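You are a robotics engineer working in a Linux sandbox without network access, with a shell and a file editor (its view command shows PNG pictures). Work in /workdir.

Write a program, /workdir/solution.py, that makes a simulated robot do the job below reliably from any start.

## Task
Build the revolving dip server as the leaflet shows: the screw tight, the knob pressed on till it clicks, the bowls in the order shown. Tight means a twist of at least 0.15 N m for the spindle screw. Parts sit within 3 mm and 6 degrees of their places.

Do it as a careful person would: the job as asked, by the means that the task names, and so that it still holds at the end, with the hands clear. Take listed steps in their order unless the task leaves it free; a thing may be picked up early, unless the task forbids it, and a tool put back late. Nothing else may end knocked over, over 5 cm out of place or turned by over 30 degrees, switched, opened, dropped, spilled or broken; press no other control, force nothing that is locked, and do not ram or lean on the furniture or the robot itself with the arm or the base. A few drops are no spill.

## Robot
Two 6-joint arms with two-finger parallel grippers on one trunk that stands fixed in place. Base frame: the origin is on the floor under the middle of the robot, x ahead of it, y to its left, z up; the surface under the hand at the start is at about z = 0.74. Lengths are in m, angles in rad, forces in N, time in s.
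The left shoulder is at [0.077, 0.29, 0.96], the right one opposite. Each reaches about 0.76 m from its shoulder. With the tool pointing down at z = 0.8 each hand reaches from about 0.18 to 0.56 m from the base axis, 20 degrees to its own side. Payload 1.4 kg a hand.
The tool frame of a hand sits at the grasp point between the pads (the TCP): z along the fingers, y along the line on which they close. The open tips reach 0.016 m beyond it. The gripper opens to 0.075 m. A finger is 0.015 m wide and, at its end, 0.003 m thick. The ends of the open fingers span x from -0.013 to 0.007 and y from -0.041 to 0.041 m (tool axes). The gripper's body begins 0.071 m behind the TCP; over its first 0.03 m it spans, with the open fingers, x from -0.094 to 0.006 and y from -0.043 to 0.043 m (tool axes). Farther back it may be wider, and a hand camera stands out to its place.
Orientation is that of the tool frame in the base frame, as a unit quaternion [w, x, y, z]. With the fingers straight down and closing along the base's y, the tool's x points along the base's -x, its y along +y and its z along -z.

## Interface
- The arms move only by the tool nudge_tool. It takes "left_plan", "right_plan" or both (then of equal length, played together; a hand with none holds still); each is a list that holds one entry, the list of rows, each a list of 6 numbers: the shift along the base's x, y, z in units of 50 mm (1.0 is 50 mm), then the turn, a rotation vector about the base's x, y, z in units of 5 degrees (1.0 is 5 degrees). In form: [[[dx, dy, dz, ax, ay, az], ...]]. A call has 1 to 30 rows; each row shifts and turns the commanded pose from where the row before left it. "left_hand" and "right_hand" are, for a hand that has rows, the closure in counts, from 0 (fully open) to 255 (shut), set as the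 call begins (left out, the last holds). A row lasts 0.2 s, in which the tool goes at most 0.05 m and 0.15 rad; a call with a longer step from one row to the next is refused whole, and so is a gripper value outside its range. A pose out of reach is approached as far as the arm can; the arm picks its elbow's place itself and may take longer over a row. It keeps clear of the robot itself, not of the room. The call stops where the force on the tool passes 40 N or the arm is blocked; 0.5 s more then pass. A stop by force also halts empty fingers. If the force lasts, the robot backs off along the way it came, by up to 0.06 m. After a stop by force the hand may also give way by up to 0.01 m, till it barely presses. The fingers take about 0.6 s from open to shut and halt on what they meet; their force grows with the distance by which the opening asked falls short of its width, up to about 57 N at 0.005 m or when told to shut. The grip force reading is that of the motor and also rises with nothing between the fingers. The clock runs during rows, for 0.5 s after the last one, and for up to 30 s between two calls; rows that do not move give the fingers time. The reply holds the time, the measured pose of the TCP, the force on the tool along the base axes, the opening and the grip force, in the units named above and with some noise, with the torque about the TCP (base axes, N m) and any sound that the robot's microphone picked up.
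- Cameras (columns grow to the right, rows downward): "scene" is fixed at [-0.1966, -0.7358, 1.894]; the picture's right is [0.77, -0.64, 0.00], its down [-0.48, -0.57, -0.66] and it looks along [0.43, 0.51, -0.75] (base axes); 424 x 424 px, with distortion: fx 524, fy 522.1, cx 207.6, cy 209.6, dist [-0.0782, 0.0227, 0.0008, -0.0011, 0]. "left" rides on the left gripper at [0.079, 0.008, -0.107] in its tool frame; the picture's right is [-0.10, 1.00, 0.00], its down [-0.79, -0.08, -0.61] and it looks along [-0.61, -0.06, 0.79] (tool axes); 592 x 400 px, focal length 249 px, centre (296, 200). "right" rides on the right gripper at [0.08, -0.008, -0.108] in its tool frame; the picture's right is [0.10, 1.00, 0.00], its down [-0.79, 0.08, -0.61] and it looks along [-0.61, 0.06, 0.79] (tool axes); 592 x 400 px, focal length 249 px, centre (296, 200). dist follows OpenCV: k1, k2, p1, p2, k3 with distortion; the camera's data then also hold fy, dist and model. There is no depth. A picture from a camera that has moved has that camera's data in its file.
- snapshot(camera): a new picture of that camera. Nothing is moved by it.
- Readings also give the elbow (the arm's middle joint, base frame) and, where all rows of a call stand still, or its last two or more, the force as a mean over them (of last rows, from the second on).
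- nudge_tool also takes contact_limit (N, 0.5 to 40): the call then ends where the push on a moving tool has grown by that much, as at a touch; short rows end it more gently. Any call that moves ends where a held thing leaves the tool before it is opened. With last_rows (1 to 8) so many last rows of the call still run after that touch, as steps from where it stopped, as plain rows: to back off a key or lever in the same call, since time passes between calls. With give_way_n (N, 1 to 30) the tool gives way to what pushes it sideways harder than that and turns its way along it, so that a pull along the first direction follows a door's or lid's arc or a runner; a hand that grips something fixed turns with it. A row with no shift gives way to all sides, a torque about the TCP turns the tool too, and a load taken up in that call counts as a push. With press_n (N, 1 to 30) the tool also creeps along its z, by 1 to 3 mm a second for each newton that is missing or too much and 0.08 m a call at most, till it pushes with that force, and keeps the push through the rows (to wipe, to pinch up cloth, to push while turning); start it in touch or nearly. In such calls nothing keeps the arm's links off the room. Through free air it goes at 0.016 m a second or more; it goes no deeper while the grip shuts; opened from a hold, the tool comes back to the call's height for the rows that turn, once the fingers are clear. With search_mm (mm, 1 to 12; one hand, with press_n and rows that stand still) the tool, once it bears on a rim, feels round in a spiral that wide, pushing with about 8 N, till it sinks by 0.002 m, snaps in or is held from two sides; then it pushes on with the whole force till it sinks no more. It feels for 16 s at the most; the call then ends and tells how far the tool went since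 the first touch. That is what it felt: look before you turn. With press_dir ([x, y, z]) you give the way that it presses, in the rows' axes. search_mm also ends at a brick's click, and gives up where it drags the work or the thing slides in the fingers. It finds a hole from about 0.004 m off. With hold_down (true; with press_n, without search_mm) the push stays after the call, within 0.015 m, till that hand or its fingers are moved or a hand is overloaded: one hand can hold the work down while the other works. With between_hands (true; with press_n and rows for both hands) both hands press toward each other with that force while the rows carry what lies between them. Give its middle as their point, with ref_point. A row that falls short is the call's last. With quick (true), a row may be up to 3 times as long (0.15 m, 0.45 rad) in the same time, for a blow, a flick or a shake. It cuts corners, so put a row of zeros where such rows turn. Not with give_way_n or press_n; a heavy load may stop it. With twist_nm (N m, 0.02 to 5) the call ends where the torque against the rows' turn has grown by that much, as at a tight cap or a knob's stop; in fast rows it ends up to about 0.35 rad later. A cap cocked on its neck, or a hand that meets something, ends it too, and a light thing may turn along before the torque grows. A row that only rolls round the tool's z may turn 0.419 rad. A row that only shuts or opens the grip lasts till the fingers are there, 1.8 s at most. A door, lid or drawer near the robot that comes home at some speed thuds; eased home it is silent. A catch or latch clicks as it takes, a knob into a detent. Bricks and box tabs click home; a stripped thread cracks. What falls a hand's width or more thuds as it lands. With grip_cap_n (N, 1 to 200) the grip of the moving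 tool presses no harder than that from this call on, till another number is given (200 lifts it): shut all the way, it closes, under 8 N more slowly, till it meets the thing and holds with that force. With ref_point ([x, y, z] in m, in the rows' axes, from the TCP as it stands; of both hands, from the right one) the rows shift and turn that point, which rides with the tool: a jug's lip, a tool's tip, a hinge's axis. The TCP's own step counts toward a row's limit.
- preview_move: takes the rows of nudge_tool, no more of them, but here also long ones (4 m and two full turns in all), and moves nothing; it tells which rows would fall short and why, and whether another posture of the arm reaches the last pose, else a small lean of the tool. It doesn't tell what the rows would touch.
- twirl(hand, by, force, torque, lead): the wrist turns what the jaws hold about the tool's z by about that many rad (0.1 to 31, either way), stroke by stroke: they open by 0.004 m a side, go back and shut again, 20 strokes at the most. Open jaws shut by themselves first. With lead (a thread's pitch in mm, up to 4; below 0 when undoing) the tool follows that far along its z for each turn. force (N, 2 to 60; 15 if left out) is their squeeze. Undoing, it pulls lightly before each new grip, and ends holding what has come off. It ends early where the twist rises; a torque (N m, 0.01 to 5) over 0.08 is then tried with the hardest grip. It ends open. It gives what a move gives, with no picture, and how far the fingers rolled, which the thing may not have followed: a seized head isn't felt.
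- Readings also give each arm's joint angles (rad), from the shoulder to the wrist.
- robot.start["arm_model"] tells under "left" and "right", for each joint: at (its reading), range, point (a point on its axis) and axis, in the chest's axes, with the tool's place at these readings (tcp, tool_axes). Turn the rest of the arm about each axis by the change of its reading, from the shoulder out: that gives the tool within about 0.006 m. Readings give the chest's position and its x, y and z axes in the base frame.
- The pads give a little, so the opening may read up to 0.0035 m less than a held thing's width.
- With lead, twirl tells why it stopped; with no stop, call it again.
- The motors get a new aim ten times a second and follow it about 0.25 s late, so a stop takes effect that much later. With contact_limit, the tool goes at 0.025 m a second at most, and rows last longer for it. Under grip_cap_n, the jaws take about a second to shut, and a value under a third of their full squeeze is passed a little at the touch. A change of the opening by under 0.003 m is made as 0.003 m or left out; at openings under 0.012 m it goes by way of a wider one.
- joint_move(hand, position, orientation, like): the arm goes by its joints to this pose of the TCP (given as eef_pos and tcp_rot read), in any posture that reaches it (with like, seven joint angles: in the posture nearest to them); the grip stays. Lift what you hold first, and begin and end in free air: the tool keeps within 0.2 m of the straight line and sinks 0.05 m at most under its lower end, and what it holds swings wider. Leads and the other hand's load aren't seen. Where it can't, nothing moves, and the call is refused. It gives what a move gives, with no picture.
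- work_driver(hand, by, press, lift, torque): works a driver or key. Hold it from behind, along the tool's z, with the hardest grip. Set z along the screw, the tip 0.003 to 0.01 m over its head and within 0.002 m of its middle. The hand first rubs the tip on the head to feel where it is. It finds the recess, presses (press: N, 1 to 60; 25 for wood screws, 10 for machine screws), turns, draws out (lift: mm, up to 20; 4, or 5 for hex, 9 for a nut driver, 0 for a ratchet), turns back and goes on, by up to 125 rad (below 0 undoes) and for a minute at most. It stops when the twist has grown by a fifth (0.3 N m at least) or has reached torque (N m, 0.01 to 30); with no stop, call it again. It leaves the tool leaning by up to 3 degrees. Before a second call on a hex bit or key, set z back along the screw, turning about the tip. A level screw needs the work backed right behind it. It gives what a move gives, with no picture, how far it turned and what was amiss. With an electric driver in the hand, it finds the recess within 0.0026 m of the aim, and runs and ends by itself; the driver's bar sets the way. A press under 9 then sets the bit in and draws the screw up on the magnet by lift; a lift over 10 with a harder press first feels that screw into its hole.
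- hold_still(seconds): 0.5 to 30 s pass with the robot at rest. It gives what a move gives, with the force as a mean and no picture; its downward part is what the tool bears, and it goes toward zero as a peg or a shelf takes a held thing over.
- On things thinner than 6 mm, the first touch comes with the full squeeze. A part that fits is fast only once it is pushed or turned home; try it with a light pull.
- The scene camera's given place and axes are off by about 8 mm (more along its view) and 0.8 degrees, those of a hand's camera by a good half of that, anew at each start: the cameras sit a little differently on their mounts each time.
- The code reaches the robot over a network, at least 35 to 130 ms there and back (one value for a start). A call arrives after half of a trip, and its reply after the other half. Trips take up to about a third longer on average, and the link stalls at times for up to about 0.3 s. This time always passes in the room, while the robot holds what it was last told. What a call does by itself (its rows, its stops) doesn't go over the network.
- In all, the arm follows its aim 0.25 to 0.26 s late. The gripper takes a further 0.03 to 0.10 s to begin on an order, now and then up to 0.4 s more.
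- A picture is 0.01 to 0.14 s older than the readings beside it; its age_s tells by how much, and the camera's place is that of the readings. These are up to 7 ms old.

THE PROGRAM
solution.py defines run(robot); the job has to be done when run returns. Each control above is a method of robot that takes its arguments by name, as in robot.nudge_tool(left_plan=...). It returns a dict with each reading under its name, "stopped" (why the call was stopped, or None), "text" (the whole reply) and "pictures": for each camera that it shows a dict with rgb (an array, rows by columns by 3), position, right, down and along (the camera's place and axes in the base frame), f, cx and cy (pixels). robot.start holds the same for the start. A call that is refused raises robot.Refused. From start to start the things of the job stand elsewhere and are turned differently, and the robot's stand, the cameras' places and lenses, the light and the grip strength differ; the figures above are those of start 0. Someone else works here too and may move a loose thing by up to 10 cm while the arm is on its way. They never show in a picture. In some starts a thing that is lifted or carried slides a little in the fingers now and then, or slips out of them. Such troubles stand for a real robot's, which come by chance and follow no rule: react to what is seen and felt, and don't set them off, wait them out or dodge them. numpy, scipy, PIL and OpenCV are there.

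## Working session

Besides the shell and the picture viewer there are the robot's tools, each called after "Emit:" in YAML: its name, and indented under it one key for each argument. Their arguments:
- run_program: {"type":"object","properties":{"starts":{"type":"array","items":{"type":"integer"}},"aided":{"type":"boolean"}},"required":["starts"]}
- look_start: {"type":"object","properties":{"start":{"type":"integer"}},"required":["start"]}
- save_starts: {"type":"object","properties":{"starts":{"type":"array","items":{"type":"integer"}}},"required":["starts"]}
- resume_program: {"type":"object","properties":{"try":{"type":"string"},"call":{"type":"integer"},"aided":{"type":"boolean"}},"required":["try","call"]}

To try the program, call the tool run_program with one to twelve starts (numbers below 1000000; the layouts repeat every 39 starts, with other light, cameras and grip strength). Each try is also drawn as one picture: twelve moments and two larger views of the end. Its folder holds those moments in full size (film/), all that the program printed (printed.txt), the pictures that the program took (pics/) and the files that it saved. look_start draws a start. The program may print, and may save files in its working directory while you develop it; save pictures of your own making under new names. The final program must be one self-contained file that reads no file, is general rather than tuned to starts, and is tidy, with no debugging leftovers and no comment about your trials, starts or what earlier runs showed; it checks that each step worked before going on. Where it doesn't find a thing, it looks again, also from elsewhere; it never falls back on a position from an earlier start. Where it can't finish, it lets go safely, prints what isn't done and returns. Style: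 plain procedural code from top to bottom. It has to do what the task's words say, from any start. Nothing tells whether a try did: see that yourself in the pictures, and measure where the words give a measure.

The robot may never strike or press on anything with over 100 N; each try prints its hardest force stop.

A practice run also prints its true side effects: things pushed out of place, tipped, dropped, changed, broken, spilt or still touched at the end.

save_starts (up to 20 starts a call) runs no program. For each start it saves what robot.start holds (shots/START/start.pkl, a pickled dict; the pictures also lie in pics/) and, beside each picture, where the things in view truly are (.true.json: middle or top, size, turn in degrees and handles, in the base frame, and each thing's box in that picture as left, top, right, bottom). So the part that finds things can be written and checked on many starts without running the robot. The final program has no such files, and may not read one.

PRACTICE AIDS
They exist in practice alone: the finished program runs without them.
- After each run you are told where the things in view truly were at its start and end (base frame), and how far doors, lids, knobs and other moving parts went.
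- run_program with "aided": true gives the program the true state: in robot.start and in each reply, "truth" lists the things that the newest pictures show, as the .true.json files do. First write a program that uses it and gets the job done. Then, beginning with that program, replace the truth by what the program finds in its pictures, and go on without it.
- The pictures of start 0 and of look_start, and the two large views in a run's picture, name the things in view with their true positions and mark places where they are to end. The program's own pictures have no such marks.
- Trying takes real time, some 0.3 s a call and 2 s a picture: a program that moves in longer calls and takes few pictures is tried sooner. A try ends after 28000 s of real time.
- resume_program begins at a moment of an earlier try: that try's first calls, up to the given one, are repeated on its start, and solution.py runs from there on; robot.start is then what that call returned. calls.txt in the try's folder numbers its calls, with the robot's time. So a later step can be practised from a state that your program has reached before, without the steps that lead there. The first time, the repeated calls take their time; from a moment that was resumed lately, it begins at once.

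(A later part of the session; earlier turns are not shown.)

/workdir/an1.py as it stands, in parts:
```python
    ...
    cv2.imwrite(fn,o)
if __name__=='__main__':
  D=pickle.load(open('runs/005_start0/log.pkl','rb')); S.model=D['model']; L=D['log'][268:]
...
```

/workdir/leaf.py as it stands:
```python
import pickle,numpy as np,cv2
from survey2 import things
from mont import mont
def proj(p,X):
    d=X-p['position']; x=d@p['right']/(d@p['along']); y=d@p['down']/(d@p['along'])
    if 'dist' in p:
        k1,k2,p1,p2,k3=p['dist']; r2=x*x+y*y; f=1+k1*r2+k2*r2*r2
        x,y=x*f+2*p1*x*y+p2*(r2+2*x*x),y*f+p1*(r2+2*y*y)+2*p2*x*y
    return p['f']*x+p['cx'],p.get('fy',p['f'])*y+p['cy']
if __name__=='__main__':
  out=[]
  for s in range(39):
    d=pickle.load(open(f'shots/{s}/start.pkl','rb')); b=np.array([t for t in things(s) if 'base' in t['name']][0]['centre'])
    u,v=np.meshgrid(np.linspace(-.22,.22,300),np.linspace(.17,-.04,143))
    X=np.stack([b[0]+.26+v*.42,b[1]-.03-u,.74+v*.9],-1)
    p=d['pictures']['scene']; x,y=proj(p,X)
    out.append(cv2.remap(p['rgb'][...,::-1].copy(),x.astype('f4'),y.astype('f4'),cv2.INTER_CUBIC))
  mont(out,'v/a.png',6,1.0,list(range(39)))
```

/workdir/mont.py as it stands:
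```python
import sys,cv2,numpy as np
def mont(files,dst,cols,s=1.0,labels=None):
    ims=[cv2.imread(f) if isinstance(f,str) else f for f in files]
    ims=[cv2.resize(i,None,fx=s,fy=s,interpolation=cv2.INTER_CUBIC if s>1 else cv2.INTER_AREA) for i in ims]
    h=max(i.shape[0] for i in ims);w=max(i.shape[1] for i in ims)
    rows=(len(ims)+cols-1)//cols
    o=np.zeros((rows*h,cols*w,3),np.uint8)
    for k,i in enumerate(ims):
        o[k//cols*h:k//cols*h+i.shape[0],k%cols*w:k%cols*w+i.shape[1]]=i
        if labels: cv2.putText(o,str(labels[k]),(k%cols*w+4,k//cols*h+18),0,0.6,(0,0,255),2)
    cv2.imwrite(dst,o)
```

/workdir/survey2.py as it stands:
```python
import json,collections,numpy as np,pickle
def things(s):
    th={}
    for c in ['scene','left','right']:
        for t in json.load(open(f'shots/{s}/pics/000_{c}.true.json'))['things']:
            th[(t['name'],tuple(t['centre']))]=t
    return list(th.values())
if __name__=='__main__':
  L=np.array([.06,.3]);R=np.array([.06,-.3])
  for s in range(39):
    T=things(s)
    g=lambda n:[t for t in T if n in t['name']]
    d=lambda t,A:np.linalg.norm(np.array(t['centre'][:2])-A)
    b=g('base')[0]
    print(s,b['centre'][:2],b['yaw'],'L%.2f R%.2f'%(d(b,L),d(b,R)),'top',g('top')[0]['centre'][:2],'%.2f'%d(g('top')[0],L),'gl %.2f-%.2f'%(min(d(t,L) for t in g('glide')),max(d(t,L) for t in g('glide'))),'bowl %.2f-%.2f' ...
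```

View /workdir/v/a.png

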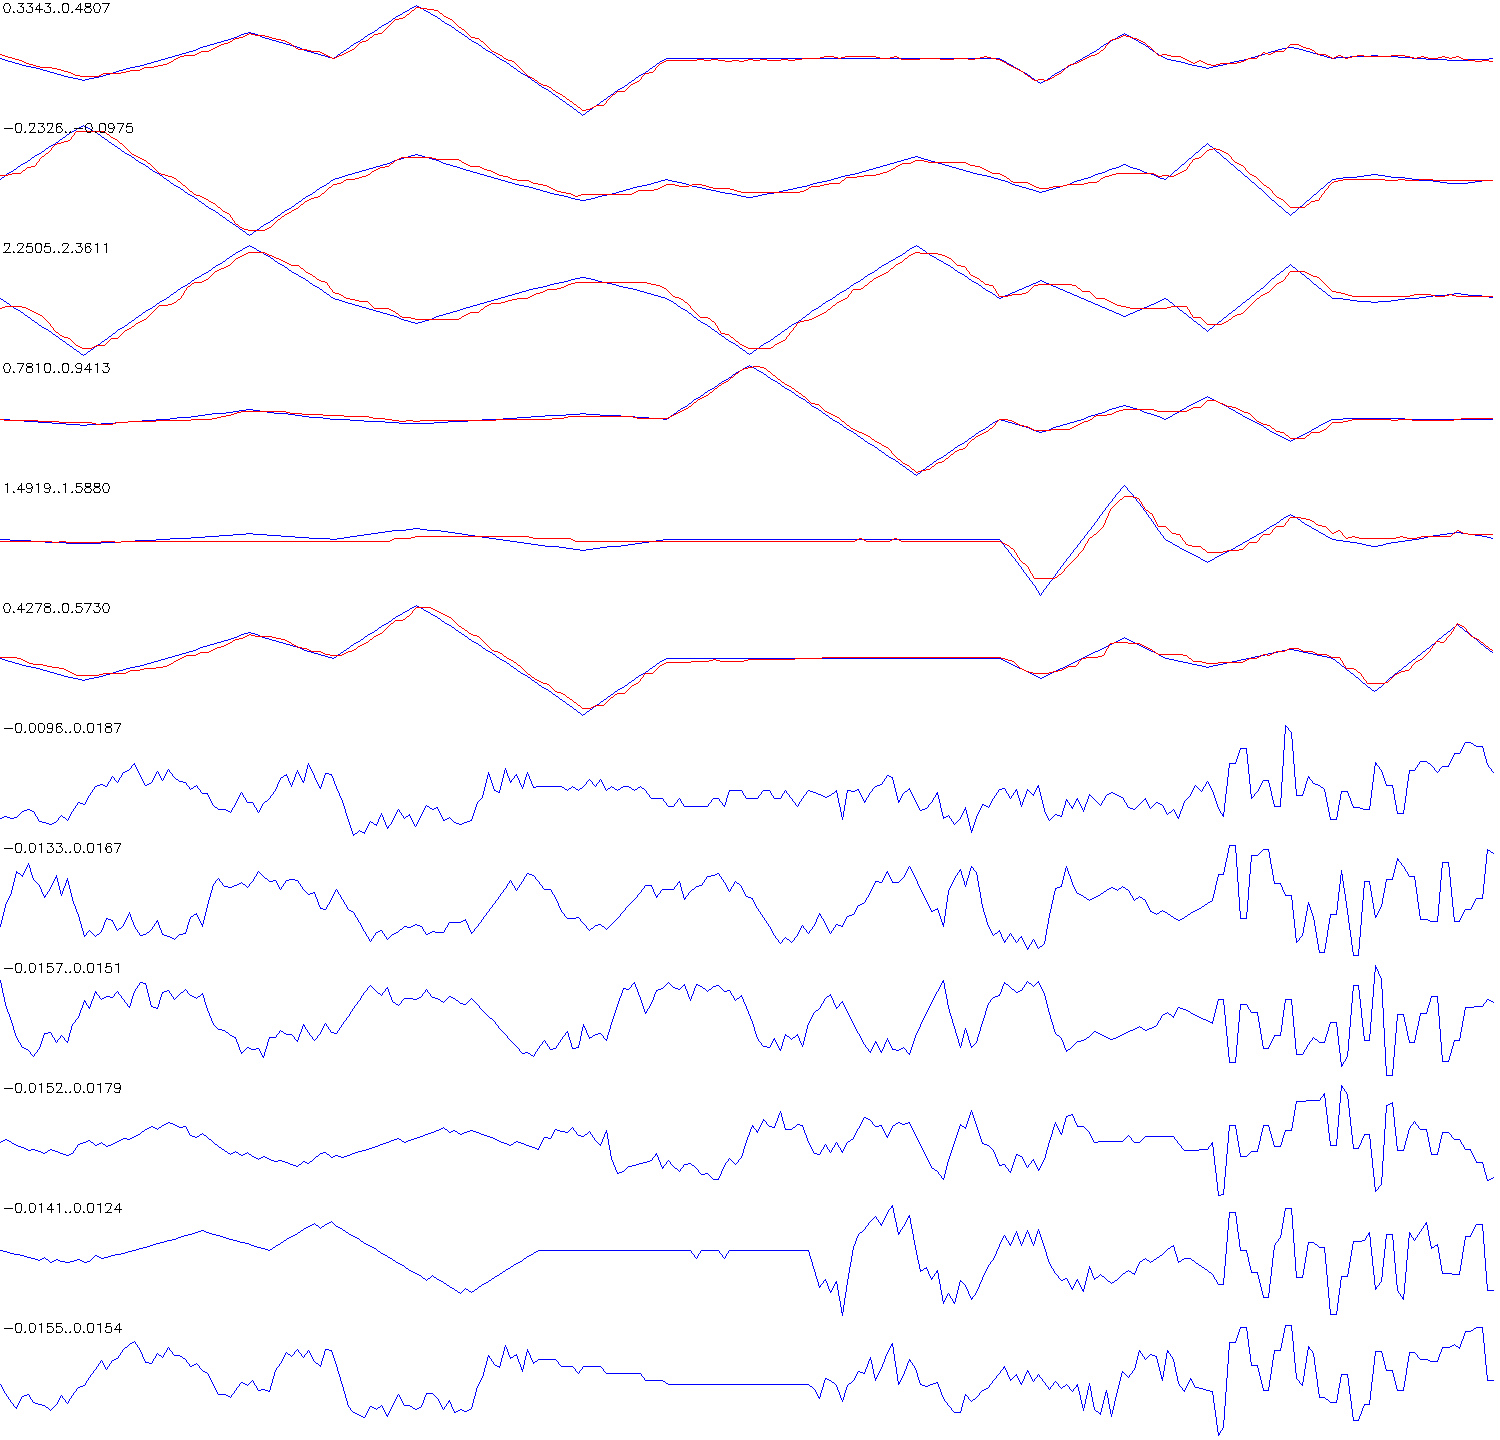

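```bash
cd /workdir
cat > src/kin.py <<'E'
import numpy as np, cv2, pickle
from scipy.spatial.transform import Rotation as Rot
DOWN=np.diag([-1.,1,-1])
SIDE={'left':1,'right':-1}
class S: pass
def rv(v): return cv2.Rodrigues(np.asarray(v,float))[0]
def logr(R): return Rot.from_matrix(R).as_rotvec()
def rx(a): c,s=np.cos(a),np.sin(a); return np.array([[1,0,0],[0,c,-s],[0,s,c]])
def ry(a): c,s=np.cos(a),np.sin(a); return np.array([[c,0,s],[0,1,0],[-s,0,c]])
def rz(a): c,s=np.cos(a),np.sin(a); return np.array([[c,-s,0],[s,c,0],[0,0,1]])
def pose(r,h):
    q=r[h+'_tcp_rot']; return np.array(r[h+'_eef_pos']),Rot.from_quat([q[1],q[2],q[3],q[0]]).as_matrix()
def ori(yaw=0,tilt=0): return rz(np.radians(yaw))@ry(-np.radians(tilt))@DOWN
L1,L2,BEND,L3,L4,OFF=.264,.2522,.2402,.074,.166,.0444
def fk(h,q):
    """q canonical: yaw, shoulder, elbow, pitch, swing, roll"""
    Z=rz(q[0]); a=q[1]+q[2]-BEND; P=Z@ry(q[1]+q[2]+q[3]-np.pi); R=P@rx(q[4])@rz(q[5])@DOWN
    w=Z@[.02+L1*np.sin(q[1])+L2*np.sin(a),0,L1*np.cos(q[1])+L2*np.cos(a)]
    return np.array([.06,.3*SIDE[h],.96])+w-L3*P[:,2]+R@[OFF,0,L4],R
def ik(h,p,R):
    w=p-R@[OFF,0,L4]-[.06,.3*SIDE[h],.96]; yaw=np.arctan2(w[1],w[0]); M=rz(-yaw)@R@DOWN
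    pitch=np.arctan2(M[0,2],M[2,2]); sw=-np.arcsin(np.clip(M[1,2],-1,1)); roll=np.arctan2(M[1,0],M[1,1])
    r=np.hypot(w[0],w[1])-.02+L3*np.sin(pitch); z=w[2]+L3*np.cos(pitch)
    c=(r*r+z*z-L1*L1-L2*L2)/(2*L1*L2)
    if abs(c)>1: return None
    e=np.arccos(c); sh=np.arctan2(r,z)-np.arctan2(L2*np.sin(e),L1+L2*c)
    return np.array([yaw,sh,e+BEND,pitch+np.pi-sh-e-BEND,sw,roll])
def canon(h,a):
    s=SIDE[h]; return np.array([-s*a[0],a[1],a[3],a[4],s*(a[5]-np.pi/2),s*a[6]])
def native(h,q):
    s=SIDE[h]; return [-s*q[0],q[1],0.,q[2],q[3],s*q[4]+np.pi/2,s*q[5]]
def reachable(h,p,R):
    q=ik(h,np.array(p,float),R)
    return q is not None and q[2]>.5 and q[2]<2.9 and abs(q[3])<1.37 and abs(q[4])<1.3 and abs(q[5])<1.9
E
cat > src/dev1.py <<'E'
LOG=[]
def rows(dp,dr,step=0.04,astep=0.13):
    n=int(max(1,np.ceil(np.linalg.norm(dp)/step),np.ceil(np.linalg.norm(dr)/astep)))
    return [list(map(float,np.r_[np.array(dp)/n/0.05,np.degrees(dr)/n/5]))]*n
def extra(r): return [x for x in r['text'].split('\n') if not x.startswith(('left_','right_','t:','chest','right joints','left joints'))]
def strip(r): return {k:v for k,v in r.items() if k not in('pictures',)}
def nudge(h,rw,grip=None,**k):
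    k[h+'_plan']=[rw]
    if grip is not None: k[h+'_hand']=int(grip)
    S.r=S.robot.nudge_tool(**k)
    if extra(S.r): print(extra(S.r))
    return S.r
def cgo(h,p,R,tag='',step=.04,**k):
    p0,R0=S.cmd[h]
    r=nudge(h,rows(np.array(p)-p0,logr(R@R0.T),step),**k)
    S.cmd[h]=(np.array(p,float),R)
    if extra(r): S.cmd[h]=pose(r,h)
    LOG.append(dict(h=h,tag=tag,cp=np.array(p),cR=R,r=strip(r)))
    return r
def jgo(h,p,R,tag=''):
    p=np.array(p,float); x=Rot.from_matrix(R).as_quat()
    S.r=S.robot.joint_move(hand=h,position=list(map(float,p)),orientation=[float(x[i]) for i in (3,0,1,2)],like=list(map(float,native(h,ik(h,p,R)))))
    S.cmd[h]=(p,R)
    LOG.append(dict(h=h,tag=tag,cp=np.array(p),cR=R,r=strip(S.r)))
    return S.r
def snap(h,tag=''):
    r=S.robot.snapshot(camera=h)
    LOG.append(dict(h=h,tag=tag,pic=r['pictures'][h],truth=r.get('truth'),r=strip(S.r)))
    return r['pictures'][h]
def begin(robot):
    S.robot=robot; S.r=robot.start; S.cmd={h:pose(S.r,h) for h in('left','right')}
    S.truth=robot.start.get('truth')
def true(name): return [np.array(t['centre']) for t in S.truth if name in t['name']]
def end():
    pickle.dump(dict(log=LOG,truth=S.truth),open('log.pkl','wb'))
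E
cat > t.py <<'E'
exec(open('src/kin.py').read())
from scipy.optimize import least_squares
L=pickle.load(open('runs/005_start0/log.pkl','rb'))['log']
E=[np.r_[fk('right',canon('right',l['r']['right_joint angles']))[0]-l['r']['right_eef_pos'],logr(fk('right',canon('right',l['r']['right_joint angles']))[1]@pose(l['r'],'right')[1].T)] for l in L]
print(np.mean(E,0),np.std(E,0))
l=L[300];print(ik('right',*pose(l['r'],'right')),canon('right',l['r']['right_joint angles']))
for s in range(0,39,6):
    d=pickle.load(open(f'shots/{s}/start.pkl','rb'))
    for h in SIDE:
        m=d['arm_model'][h]; p,R=fk(h,canon(h,m['at'])); c=d['pictures'][h]; C=np.array([c['right'],c['down'],c['along']]).T
        print(h,np.round((p-m['tcp']-np.array([0,0,.96]))*1e3,2),np.round(R.T@(c['position']-p),4),np.round(logr(R.T@C),4))
E
python3 t.py
cat src/kin.py src/dev1.py > solution.py; cat >> solution.py <<'E'
def run(robot):
    begin(robot); g=np.random.default_rng(0)
    b=true('base')[0]
    for h in SIDE:
        cgo(h,[.28,.35*SIDE[h],.97],ori())
    for h in SIDE:
        n=0
        while n<16:
            R=ori(-SIDE[h]*30+g.uniform(-100,100),g.uniform(-10,35)); 
            d=g.uniform(.16,.26); look=R@[-.35,0,.93]
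            p=b+g.uniform(-.02,.02,3)-look*d-R@[.079,0,-.107]
            if not reachable(h,p,R) or p[2]<.845: continue
            p0,R0=S.cmd[h]; cgo(h,[p0[0],p0[1],max(p0[2],.88)],R0) if reachable(h,[p0[0],p0[1],max(p0[2],.88)],R0) else None
            r=jgo(h,p,R,'j'); p1,R1=pose(r,h); print(h,np.round((p1-p)*1e3,1),r['t'],extra(r)); nudge(h,[[0]*6]); snap(h,'base'); n+=1
            if n%8==0:
                for i in range(4):
                    cgo(h,p+g.uniform(-.006,.006,3),R); nudge(h,[[0]*6]); snap(h,'near')
        jgo(h,[.28,.35*SIDE[h],.97],ori())
    print(robot.preview_move(right_plan=[[[0]*6]])['text'])
    end()
E
```

```text
[-4.11894939e-04 -1.04182983e-04  2.91023988e-04  9.73671051e-05
  6.29940615e-06 -3.12450683e-05] [0.00025985 0.00027792 0.00024927 0.0010728  0.00123536 0.00113044]
[ 0.42687095 -0.1981074   2.33515044  0.86454727  0.03200176 -0.51741097] [ 0.428      -0.202       2.337       0.866       0.03179633 -0.518     ]
left [-0.48  0.04  0.26] [ 0.0792  0.0083 -0.1076] [-0.4964 -0.5473  1.599 ]
right [-0.43 -0.08  0.25] [ 0.0796 -0.0077 -0.1075] [-0.5342 -0.4832  1.413 ]
left [-0.41  0.    0.28] [ 0.0794  0.0075 -0.1084] [-0.4966 -0.5475  1.6023]
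right [-0.47 -0.    0.29] [ 0.0767 -0.0079 -0.1045] [-0.5336 -0.4841  1.416 ]
left [-0.47 -0.01  0.27] [ 0.0792  0.0082 -0.1081] [-0.496  -0.5479  1.6007]
right [-0.45  0.05  0.3 ] [ 0.0793 -0.0073 -0.1072] [-0.5326 -0.4844  1.4145]
left [-0.41  0.05  0.31] [ 0.0795  0.0083 -0.1085] [-0.4959 -0.5485  1.6021]
right [-0.44 -0.07  0.36] [ 0.0797 -0.0075 -0.1075] [-0.5329 -0.4847  1.4159]
left [-0.39  0.01  0.38] [ 0.0796  0.0084 -0.1085] [-0.4949 -0.5499  1.6018]
right [-0.49 -0.02  0.3 ] [ 0.0796 -0.0077 -0.1075] [-0.5321 -0.4863  1.4157]
left [-0.39  0.01  0.3 ] [ 0.0797  0.0084 -0.1083] [-0.4948 -0.5481  1.6007]
right [-0.45  0.03  0.29] [ 0.0797 -0.0075 -0.1074] [-0.5317 -0.4846  1.4147]
left [-0.39  0.04  0.32] [ 0.0794  0.0085 -0.1084] [-0.4964 -0.5488  1.6018]
right [-0.45  0.    0.33] [ 0.0792 -0.0075 -0.1074] [-0.5337 -0.4848  1.4157]
```

Emit:
run_program:
  starts: [0,9]
  aided: true

```text
start 0: the program ran to its end; ended at 124 s after 180 calls; force stops 0; side effects: none; picture: runs/006_start0/film.png
truly, at the start (base frame, m): server base middle [0.364, 0.056, 0.772], turned 4.0 degrees; ball glide middle [0.228, 0.426, 0.759], turned 77.0 degrees; ball glide middle [0.268, 0.425, 0.759], turned -164.0 degrees; ball glide middle [0.246, 0.36, 0.759], turned -26.0 degrees; ball glide middle [0.377, 0.235, 0.759], turned -50.0 degrees; ball glide middle [0.331, 0.236, 0.759], turned 145.0 degrees; ball glide middle [0.522, 0.255, 0.759], turned 159.0 degrees; spindle bush middle [0.231, -0.152, 0.772], turned -57.0 degrees; server top middle [0.444, 0.44, 0.765], turned 163.0 degrees; stepped washer middle [0.255, -0.21, 0.759], turned -90.0 degrees; walnut dip bowl middle [0.415, -0.298, 0.764], turned 118.0 degrees; cherry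 dip bowl middle [0.536, -0.359, 0.764], turned 16.0 degrees; purpleheart dip bowl middle [0.505, -0.155, 0.764], turned -90.0 degrees; oak dip bowl middle [0.423, -0.115, 0.764], turned -136.0 degrees; padauk dip bowl middle [0.505, -0.245, 0.764], turned -90.0 degrees; spindle screw middle [0.329, -0.225, 0.754], turned -161.0 degrees
truly, at the end (base frame, m): server base middle [0.364, 0.056, 0.772], turned 4.0 degrees; ball glide middle [0.228, 0.426, 0.759], turned 77.0 degrees; ball glide middle [0.268, 0.425, 0.759], turned -164.0 degrees; ball glide middle [0.246, 0.36, 0.759], turned -26.0 degrees; ball glide middle [0.377, 0.235, 0.759], turned -50.0 degrees; ball glide middle [0.331, 0.236, 0.759], turned 145.0 degrees; ball glide middle [0.522, 0.255, 0.759], turned 159.0 degrees; spindle bush middle [0.231, -0.152, 0.772], turned -57.0 degrees; server top middle [0.444, 0.44, 0.765], turned 163.0 degrees; stepped washer middle [0.255, -0.21, 0.759], turned -90.0 degrees; walnut dip bowl middle [0.415, -0.298, 0.764], turned 118.0 degrees; cherry dip bowl middle [0.536, -0.359, 0.764], turned 16.0 degrees; purpleheart dip bowl middle [0.505, -0.155, 0.764], turned -90.0 degrees; oak dip bowl middle [0.423, -0.115, 0.764], turned -136.0 degrees; padauk dip bowl middle [0.505, -0.245, 0.764], turned -90.0 degrees; spindle screw middle [0.329, -0.225, 0.754], turned -161.0 degrees
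left [-1.7  1.9  1.6] 5.6 []
left [-2.7  1.8 -5.8] 8.2 []
left [ 1.6 -1.6  0.2] 11.1 []
left [-1.5  0.5  2.9] 14.1 []
left [-0.6 -0.7 -3.3] 17.2 []
left [ 2.1  1.6 -1.6] 19.8 []
left [ 1.  -0.1 -1.1] 22.5 []
left [-0.6  1.6  1.8] 25.6 []
left [-0.7  0.  -2.5] 35.5 []
left [-0.9  0.8  1.6] 38.9 []
left [-0.6 -1.4 -2. ] 41.4 []
left [-1.7  0.   0.4] 44.4 []
left [-0.5 -2.7  3.9] 47.4 []
left [ 2.1 -2.8  4.7] 49.9 []
left [ 0.1 -0.4 -2.4] 52.4 []
left [ 1.1 -1.5 -0.1] 55.2 []
right [-0.5  1.3  5.1] 66.3 []
right [0.  1.1 3.1] 68.9 []
right [0.1 1.1 3.6] 71.6 []
right [-2.3  1.7 -5.6] 75.0 []
right [-0.2  0.8  3.9] 78.0 []
right [-2.1  1.7 -2.3] 81.1 []
right [-0.7 -0.  -4.1] 83.5 []
right [-1.  -0.8  3.2] 86.0 []
right [-0.  -0.2 -2.8] 95.2 []
right [-1.   0.4  4.3] 98.1 []
right [-0.2  0.9  2.9] 100.7 []
right [ 1.  -0.5 -2.9] 103.5 []
right [-0.6 -2.1 -4. ] 106.4 []
right [-1.4 -1.2  1. ] 109.3 []
right [-1.   1.  -2.8] 111.9 []
right [-1.3 -1.3 -5.5] 115.1 []
every row is in reach

start 9: the program ran to its end; ended at 118 s after 179 calls; force stops 0; side effects: none; picture: runs/006_start9/film.png
truly, at the start (base frame, m): server base middle [0.464, 0.064, 0.772], turned -81.0 degrees; ball glide middle [0.435, 0.425, 0.759], turned 152.0 degrees; ball glide middle [0.447, 0.287, 0.759], turned -117.0 degrees; ball glide middle [0.413, 0.356, 0.759], turned -124.0 degrees; ball glide middle [0.349, 0.489, 0.759], turned -73.0 degrees; ball glide middle [0.4, 0.255, 0.759], turned -114.0 degrees; ball glide middle [0.603, 0.256, 0.759], turned 151.0 degrees; spindle bush middle [0.409, -0.135, 0.772], turned -25.0 degrees; server top middle [0.602, 0.45, 0.765], turned -167.0 degrees; stepped washer middle [0.355, -0.21, 0.759], turned -90.0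 degrees; walnut dip bowl middle [0.505, -0.228, 0.764], turned -107.0 degrees; cherry dip bowl middle [0.631, -0.332, 0.764], turned -176.0 degrees; purpleheart dip bowl middle [0.605, -0.155, 0.764], turned -90.0 degrees; oak dip bowl middle [0.538, -0.353, 0.764], turned -72.0 degrees; padauk dip bowl middle [0.605, -0.245, 0.764], turned -90.0 degrees; spindle screw middle [0.382, -0.276, 0.754], turned 126.0 degrees
truly, at the end (base frame, m): server base middle [0.464, 0.064, 0.772], turned -81.0 degrees; ball glide middle [0.435, 0.425, 0.759], turned 152.0 degrees; ball glide middle [0.447, 0.287, 0.759], turned -117.0 degrees; ball glide middle [0.413, 0.356, 0.759], turned -124.0 degrees; ball glide middle [0.349, 0.489, 0.759], turned -73.0 degrees; ball glide middle [0.4, 0.255, 0.759], turned -114.0 degrees; ball glide middle [0.603, 0.256, 0.759], turned 151.0 degrees; spindle bush middle [0.409, -0.135, 0.772], turned -25.0 degrees; server top middle [0.602, 0.45, 0.765], turned -167.0 degrees; stepped washer middle [0.355, -0.21, 0.759], turned -90.0 degrees; walnut dip bowl middle [0.505, -0.228, 0.764], turned -107.0 degrees; cherry dip bowl middle [0.631, -0.332, 0.764], turned -176.0 degrees; purpleheart dip bowl middle [0.605, -0.155, 0.764], turned -90.0 degrees; oak dip bowl middle [0.538, -0.353, 0.764], turned -72.0 degrees; padauk dip bowl middle [0.605, -0.245, 0.764], turned -90.0 degrees; spindle screw middle [0.382, -0.276, 0.754], turned 126.0 degrees
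left [-2.7 -1.1  3.1] 5.6 []
left [ 1.7  1.3 -2.9] 8.7 []
left [-0.5 -2.3  5.7] 11.9 []
left [-0.3 -0.  -5.2] 14.2 []
left [ 2.2  1.1 -3.8] 16.8 []
left [ 1.3 -0.2 -2.8] 19.4 []
left [-0.5  1.3  3.4] 22.4 []
left [-0.2 -1.2 -3.9] 25.4 []
left [0.  0.  2.7] 34.4 []
left [ 2.3 -1.1 -3.2] 36.8 []
left [-1.5 -1.   2.7] 39.7 []
left [-0.1 -2.8  4.6] 42.5 []
left [ 0.5 -1.1  5.2] 45.0 []
left [-0.2 -0.6 -6. ] 47.4 []
left [ 0.8 -0.1 -2.8] 50.3 []
left [-0.2  1.4  2.8] 53.2 []
right [-2.7  2.6  3.8] 64.0 []
right [0.1 0.8 0.1] 66.5 []
right [ 1.7 -2.6  4.1] 69.0 []
right [ 2.2  0.1 -3.5] 71.8 []
right [-1.2  0.5  3.9] 74.4 []
right [ 0.3  0.8 -3.2] 77.2 []
right [0.  0.8 5.2] 80.0 []
right [-2.2  0.6 -2.3] 83.1 []
right [ 0.1 -1.7 -6.9] 91.9 []
right [-0.2  0.7 -5. ] 94.6 []
right [-0.1 -0.9  3.2] 97.2 []
right [ 0.4 -0.  -5. ] 99.8 []
right [-0.  -0.8  2.8] 102.5 []
right [-1.5 -1.3 -6.9] 104.6 []
right [-1.2 -1.  -8.1] 107.1 []
right [-0.1  1.8  7.7] 109.6 []
every row is in reach
```

```bash
cd /workdir; cat > t.py <<'E'
exec(open('src/kin.py').read())
from mont import mont
from leaf import proj
D=pickle.load(open('runs/006_start0/log.pkl','rb')); L=[l for l in D['log'] if l['tag']=='base']
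b=D['truth'][0]['centre']; out=[]
for l in L[0:6]+L[16:22]:
    u,v=np.meshgrid(np.linspace(.13,-.13,390),np.linspace(.13,-.13,390))
    X=np.stack([b[0]+v,b[1]+u,.762+0*v],-1); x,y=proj(l['pic'],X)
    o=cv2.remap(l['pic']['rgb'][...,::-1].copy(),x.astype('f4'),y.astype('f4'),cv2.INTER_CUBIC); cv2.circle(o,(195,195),150,(0,255,0),1); out.append(o)
mont(out,'v/a.png',4)
E
python3 t.py
```

```text
(no output)
```

View /workdir/v/a.png

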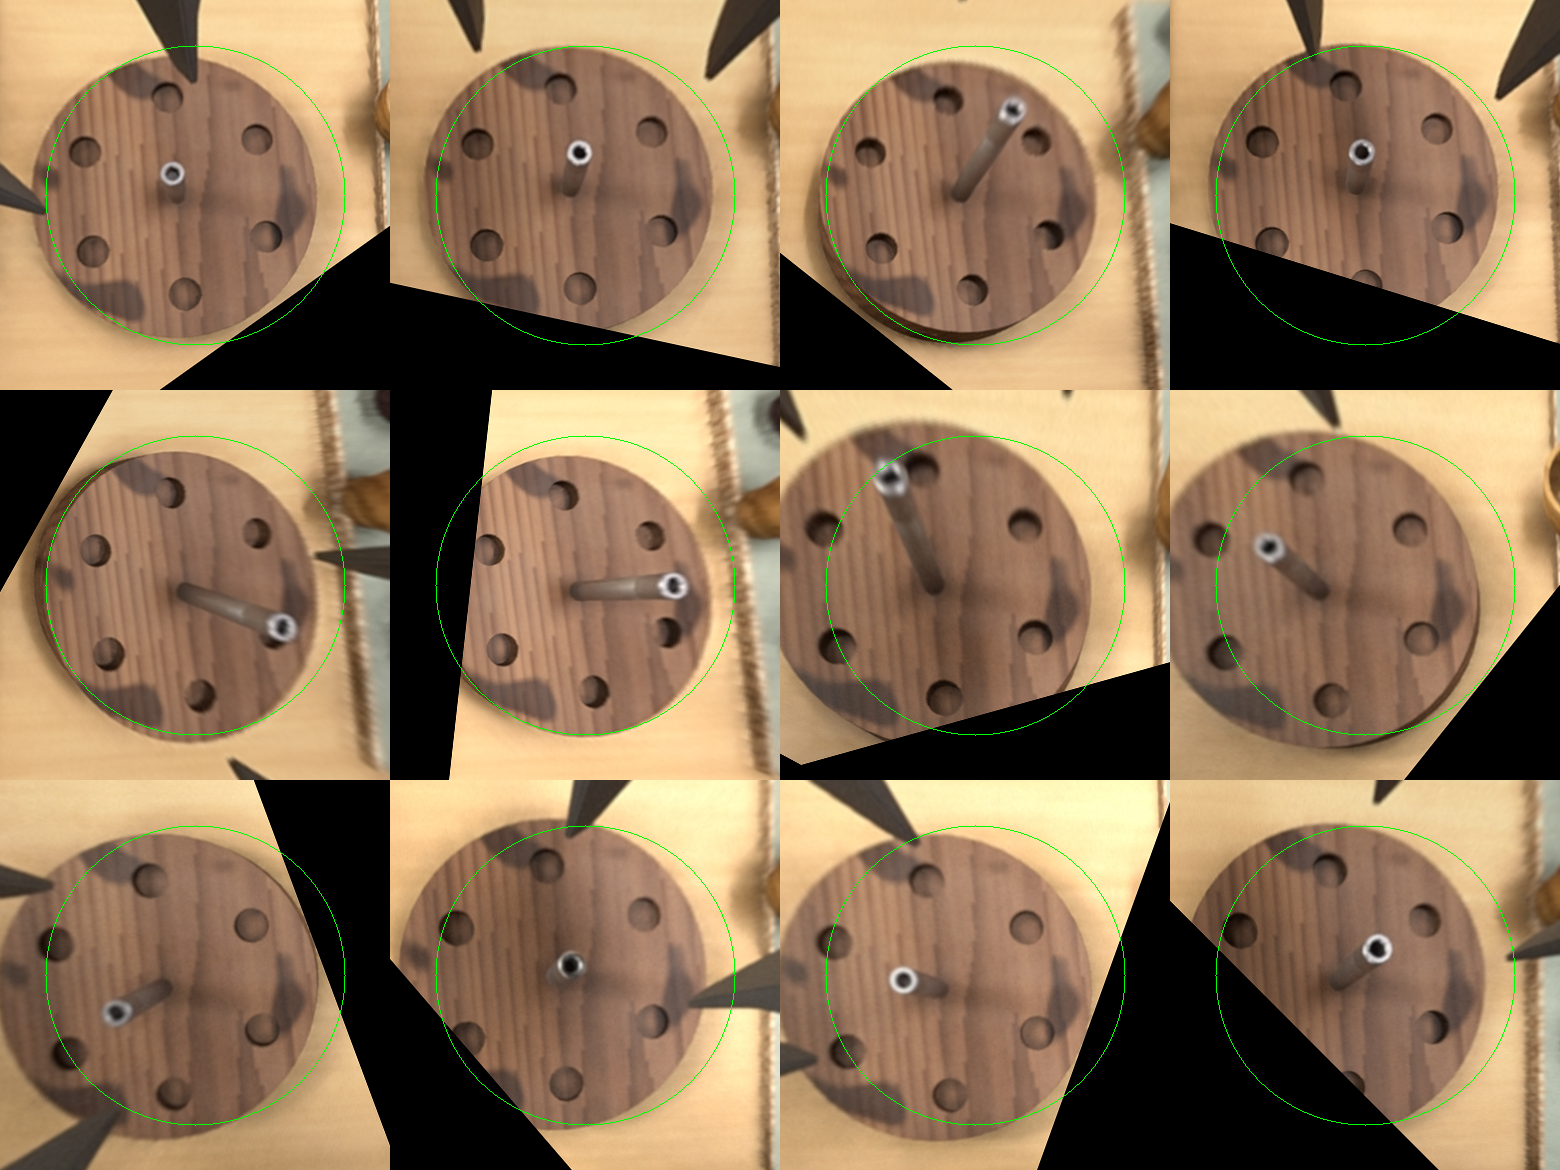

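```bash
cd /workdir; cat > fit0.py <<'E'
exec(open('src/kin.py').read())
from scipy.ndimage import map_coordinates
from scipy.optimize import least_squares
F=248.6
def cam_of(pic): return np.array(pic['position'],float),np.array([pic['right'],pic['down'],pic['along']]).T
def project(cam,X):
    d=(X-cam[0])@cam[1]; return d[...,:2]/d[...,2:]*F+[295.5,199.5]
def sample(img,uv): 
    return cv2.remap(img,uv[...,0].astype('f4'),uv[...,1].astype('f4'),cv2.INTER_CUBIC,borderMode=cv2.BORDER_REPLICATE)
def prep(pic): return cv2.GaussianBlur(np.sqrt(pic['rgb'].astype('f4')/255),(0,0),.6)
def circle(c,r,n,a0=0,a1=2*np.pi):
    a=a0+(np.arange(n)+.5)/n*(a1-a0); u=np.c_[np.cos(a),np.sin(a),0*a]; return np.asarray(c)+r*u,u
def normals(cam,X,U):
    T=np.cross(U,[0,0,1.]); uv=project(cam,X); t=project(cam,X+1e-4*T)-uv; n=np.c_[t[:,1],-t[:,0]]; n/=np.linalg.norm(n,axis=1)[:,None]
    n*=np.sign(np.sum(n*(project(cam,X+1e-4*U)-uv),1))[:,None]; return uv,n
def edges(img,uv,n,reach,pol=None):
    s=np.arange(-reach-1,reach+1.01,.5); P=sample(img,uv[:,None]+s[None,:,None]*n[:,None])
    G=P[:,2:]-P[:,:-2]; g=np.linalg.norm(G,axis=2)
    if pol is not None: g=g*((G.sum(2)*np.asarray(pol).reshape(-1,1))>=0)
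    s=s[1:-1]; k=np.argmax((g*np.exp(-.5*(s/reach)**2))[:,1:-1],1)+1; i=np.arange(len(k))
    a,b,c=g[i,k-1],g[i,k],g[i,k+1]; d=s[k]+.5*np.clip(.5*(a-c)/np.minimum(a-2*b+c,-1e-9),-1,1)
    return d,b
def fingermask(pic):
    rgb=cv2.GaussianBlur(pic['rgb'],(0,0),1).astype(float); m=np.zeros((400,592),np.uint8)
    for poly in ([[240,160],[228,160],[90,290],[0,400],[592,400],[505,290],[378,165],[355,165],[355,285],[250,285]],): cv2.fillPoly(m,[np.array(poly)],1)
    return cv2.dilate(m,np.ones((21,21)))
def inside(mask,uv):
    u=np.round(uv).astype(int); ok=(u[:,0]>3)&(u[:,0]<588)&(u[:,1]>3)&(u[:,1]<396); ok[ok]=mask[u[ok,1],u[ok,0]]==0; return ok
def base_model(b,yaw,g):
    parts=[circle([b[0],b[1],g[0]],g[1],120)]+[circle([b[0]+g[2]*np.cos(yaw+k*np.pi/3),b[1]+g[2]*np.sin(yaw+k*np.pi/3),g[0]],g[3],24) for k in range(6)]+[circle([b[0],b[1],.804],g[4],20)]
    return np.vstack([p[0] for p in parts]),np.vstack([p[1] for p in parts])
def moved(cam,x,c): G=rv(x[3:6]); return c+G@(cam[0]-c)+x[:3],G@cam[1]
def locate(pic,b,yaw,g):
    cam=cam_of(pic); img=prep(pic); mask=fingermask(pic); c=np.array([b[0],b[1],.76]); X,U=base_model(b,yaw,g)
    gx=cv2.GaussianBlur(cv2.Sobel(img.sum(2),-1,1,0),(0,0),2);gy=cv2.GaussianBlur(cv2.Sobel(img.sum(2),-1,0,1),(0,0),2); best=(-1,)
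    uv,n=normals(cam,X[:120],U[:120])
    for dz in np.arange(-.02,.021,.005):
        dx,dy=np.meshgrid(np.arange(-.045,.046,.002),np.arange(-.045,.046,.002)); d=np.stack([dx.ravel(),dy.ravel(),dz+0*dx.ravel()],1)
        w=project(cam,X[None,:120]+d[:,None]); sc=(np.clip(sample(gx,w)*n[:,0]+sample(gy,w)*n[:,1],0,.5)*inside(mask,w.reshape(-1,2)).reshape(w.shape[:2])).sum(1)
        if sc.max()>best[0]: best=(sc.max(),d[sc.argmax()])
    cam=(cam[0]-best[1],cam[1])
    for it,reach in enumerate((8,6,4,3,2,2,2)):
        if it==2:
            sc=[]
            for a in np.arange(-.15,.151,.01):
                uv,n=normals(moved(cam,[0,0,0,0,0,a],c),X[120:264],U[120:264]); sc.append(((sample(gx,uv[None])[0]*n[:,0]+sample(gy,uv[None])[0]*n[:,1])*inside(mask,uv)).sum())
            cam=moved(cam,[0,0,0,0,0,-.15+.01*np.argmax(sc)],c)
        uv,n=normals(cam,X,U); d,w=edges(img,uv,n,reach,np.r_[np.ones(264),-np.ones(20)]); ok=inside(mask,uv)&(w>.02)
        if it<2: ok[120:]=False
        T=uv+d[:,None]*n
        f=lambda x:np.r_[np.sum((project(moved(cam,x,c),X[ok])-T[ok])*n[ok],1),x[3:]*(200 if it<2 else 5)]
        r=least_squares(f,np.zeros(6),loss='cauchy',f_scale=reach/5,x_scale=[.001]*3+[.01]*3); cam=moved(cam,r.x,c)
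    return cam,(T,n,ok),np.median(abs(r.fun))
if __name__=='__main__':
  import sys
  from mont import mont
  G=np.array([.76,.1,.07,.011,.006]); OUT={}
  for run in sys.argv[1:]:
    D=pickle.load(open(f'runs/{run}/log.pkl','rb')); L=[l for l in D['log'] if 'pic' in l]
    b=D['truth'][0]['centre']; yaw=np.radians(D['truth'][0]['yaw'])
    for rep in range(2):
        res=[locate(l['pic'],b,yaw,G) for l in L]; c=np.array([b[0],b[1],.76])
        good=[r for r in res if r[2]<.4]
        for it in range(3):
            A=[];B=[];per=[]
            for cam,(T,n,ok),_ in good:
                f=lambda x:np.sum((project(moved(cam,x,c),base_model(b,yaw,np.r_[G[0]+x[6],.1,G[2:]+x[7:]])[0][ok])-T[ok])*n[ok],1)
                r0=f(np.zeros(10)); Jm=np.array([(f(np.eye(10)[k]*1e-5)-r0)/1e-5 for k in range(10)]).T; w=1/np.sqrt(1+(r0/.5)**2); Jm*=w[:,None]; r0=r0*w
                Q=np.linalg.qr(Jm[:,:6])[0]; A.append(Jm[:,6:]-Q@(Q.T@Jm[:,6:])); B.append(r0-Q@(Q.T@r0))
            break
        x=np.linalg.lstsq(np.vstack(A),-np.concatenate(B),rcond=None)[0]; G[0]+=x[0]; G[2:]+=x[1:]; print(G,len(good),len(res),np.median([r[2] for r in res]))
    pickle.dump([dict(h=l['h'],tag=l['tag'],r=l['r'],read=cam_of(l['pic']),cam=r[0],res=r[2]) for l,r in zip(L,res)],open(f'runs_{run}.pkl','wb'))
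  out=[]
  for l,r in list(zip(L,res))[::8]:
    o=cv2.resize(l['pic']['rgb'][:300,100:500,::-1],None,fx=1.5,fy=1.5,interpolation=cv2.INTER_CUBIC)
    for u in project(r[0],base_model(b,yaw,G)[0])[r[1][2]]: cv2.circle(o,tuple(((u-[100,0]+.5)*1.5-.5).round().astype(int)),0,(0,255,0),-1)
    out.append(o)
  mont(out,'v/a.png',3)
E
time python3 fit0.py 006_start0 006_start9
```

```text
[0.76043603 0.1        0.07002651 0.01103516 0.00672675] 41 48 0.19837715553062008
[0.76055609 0.1        0.07003561 0.01104681 0.00687367] 41 48 0.1756349394322289
[0.76081477 0.1        0.07004797 0.01118254 0.00682526] 44 48 0.1537622685196301
[0.7609157  0.1        0.07004621 0.01121328 0.00682934] 44 48 0.12414898227407695
real	0m43.000s
user	0m43.852s
sys	0m4.458s
```

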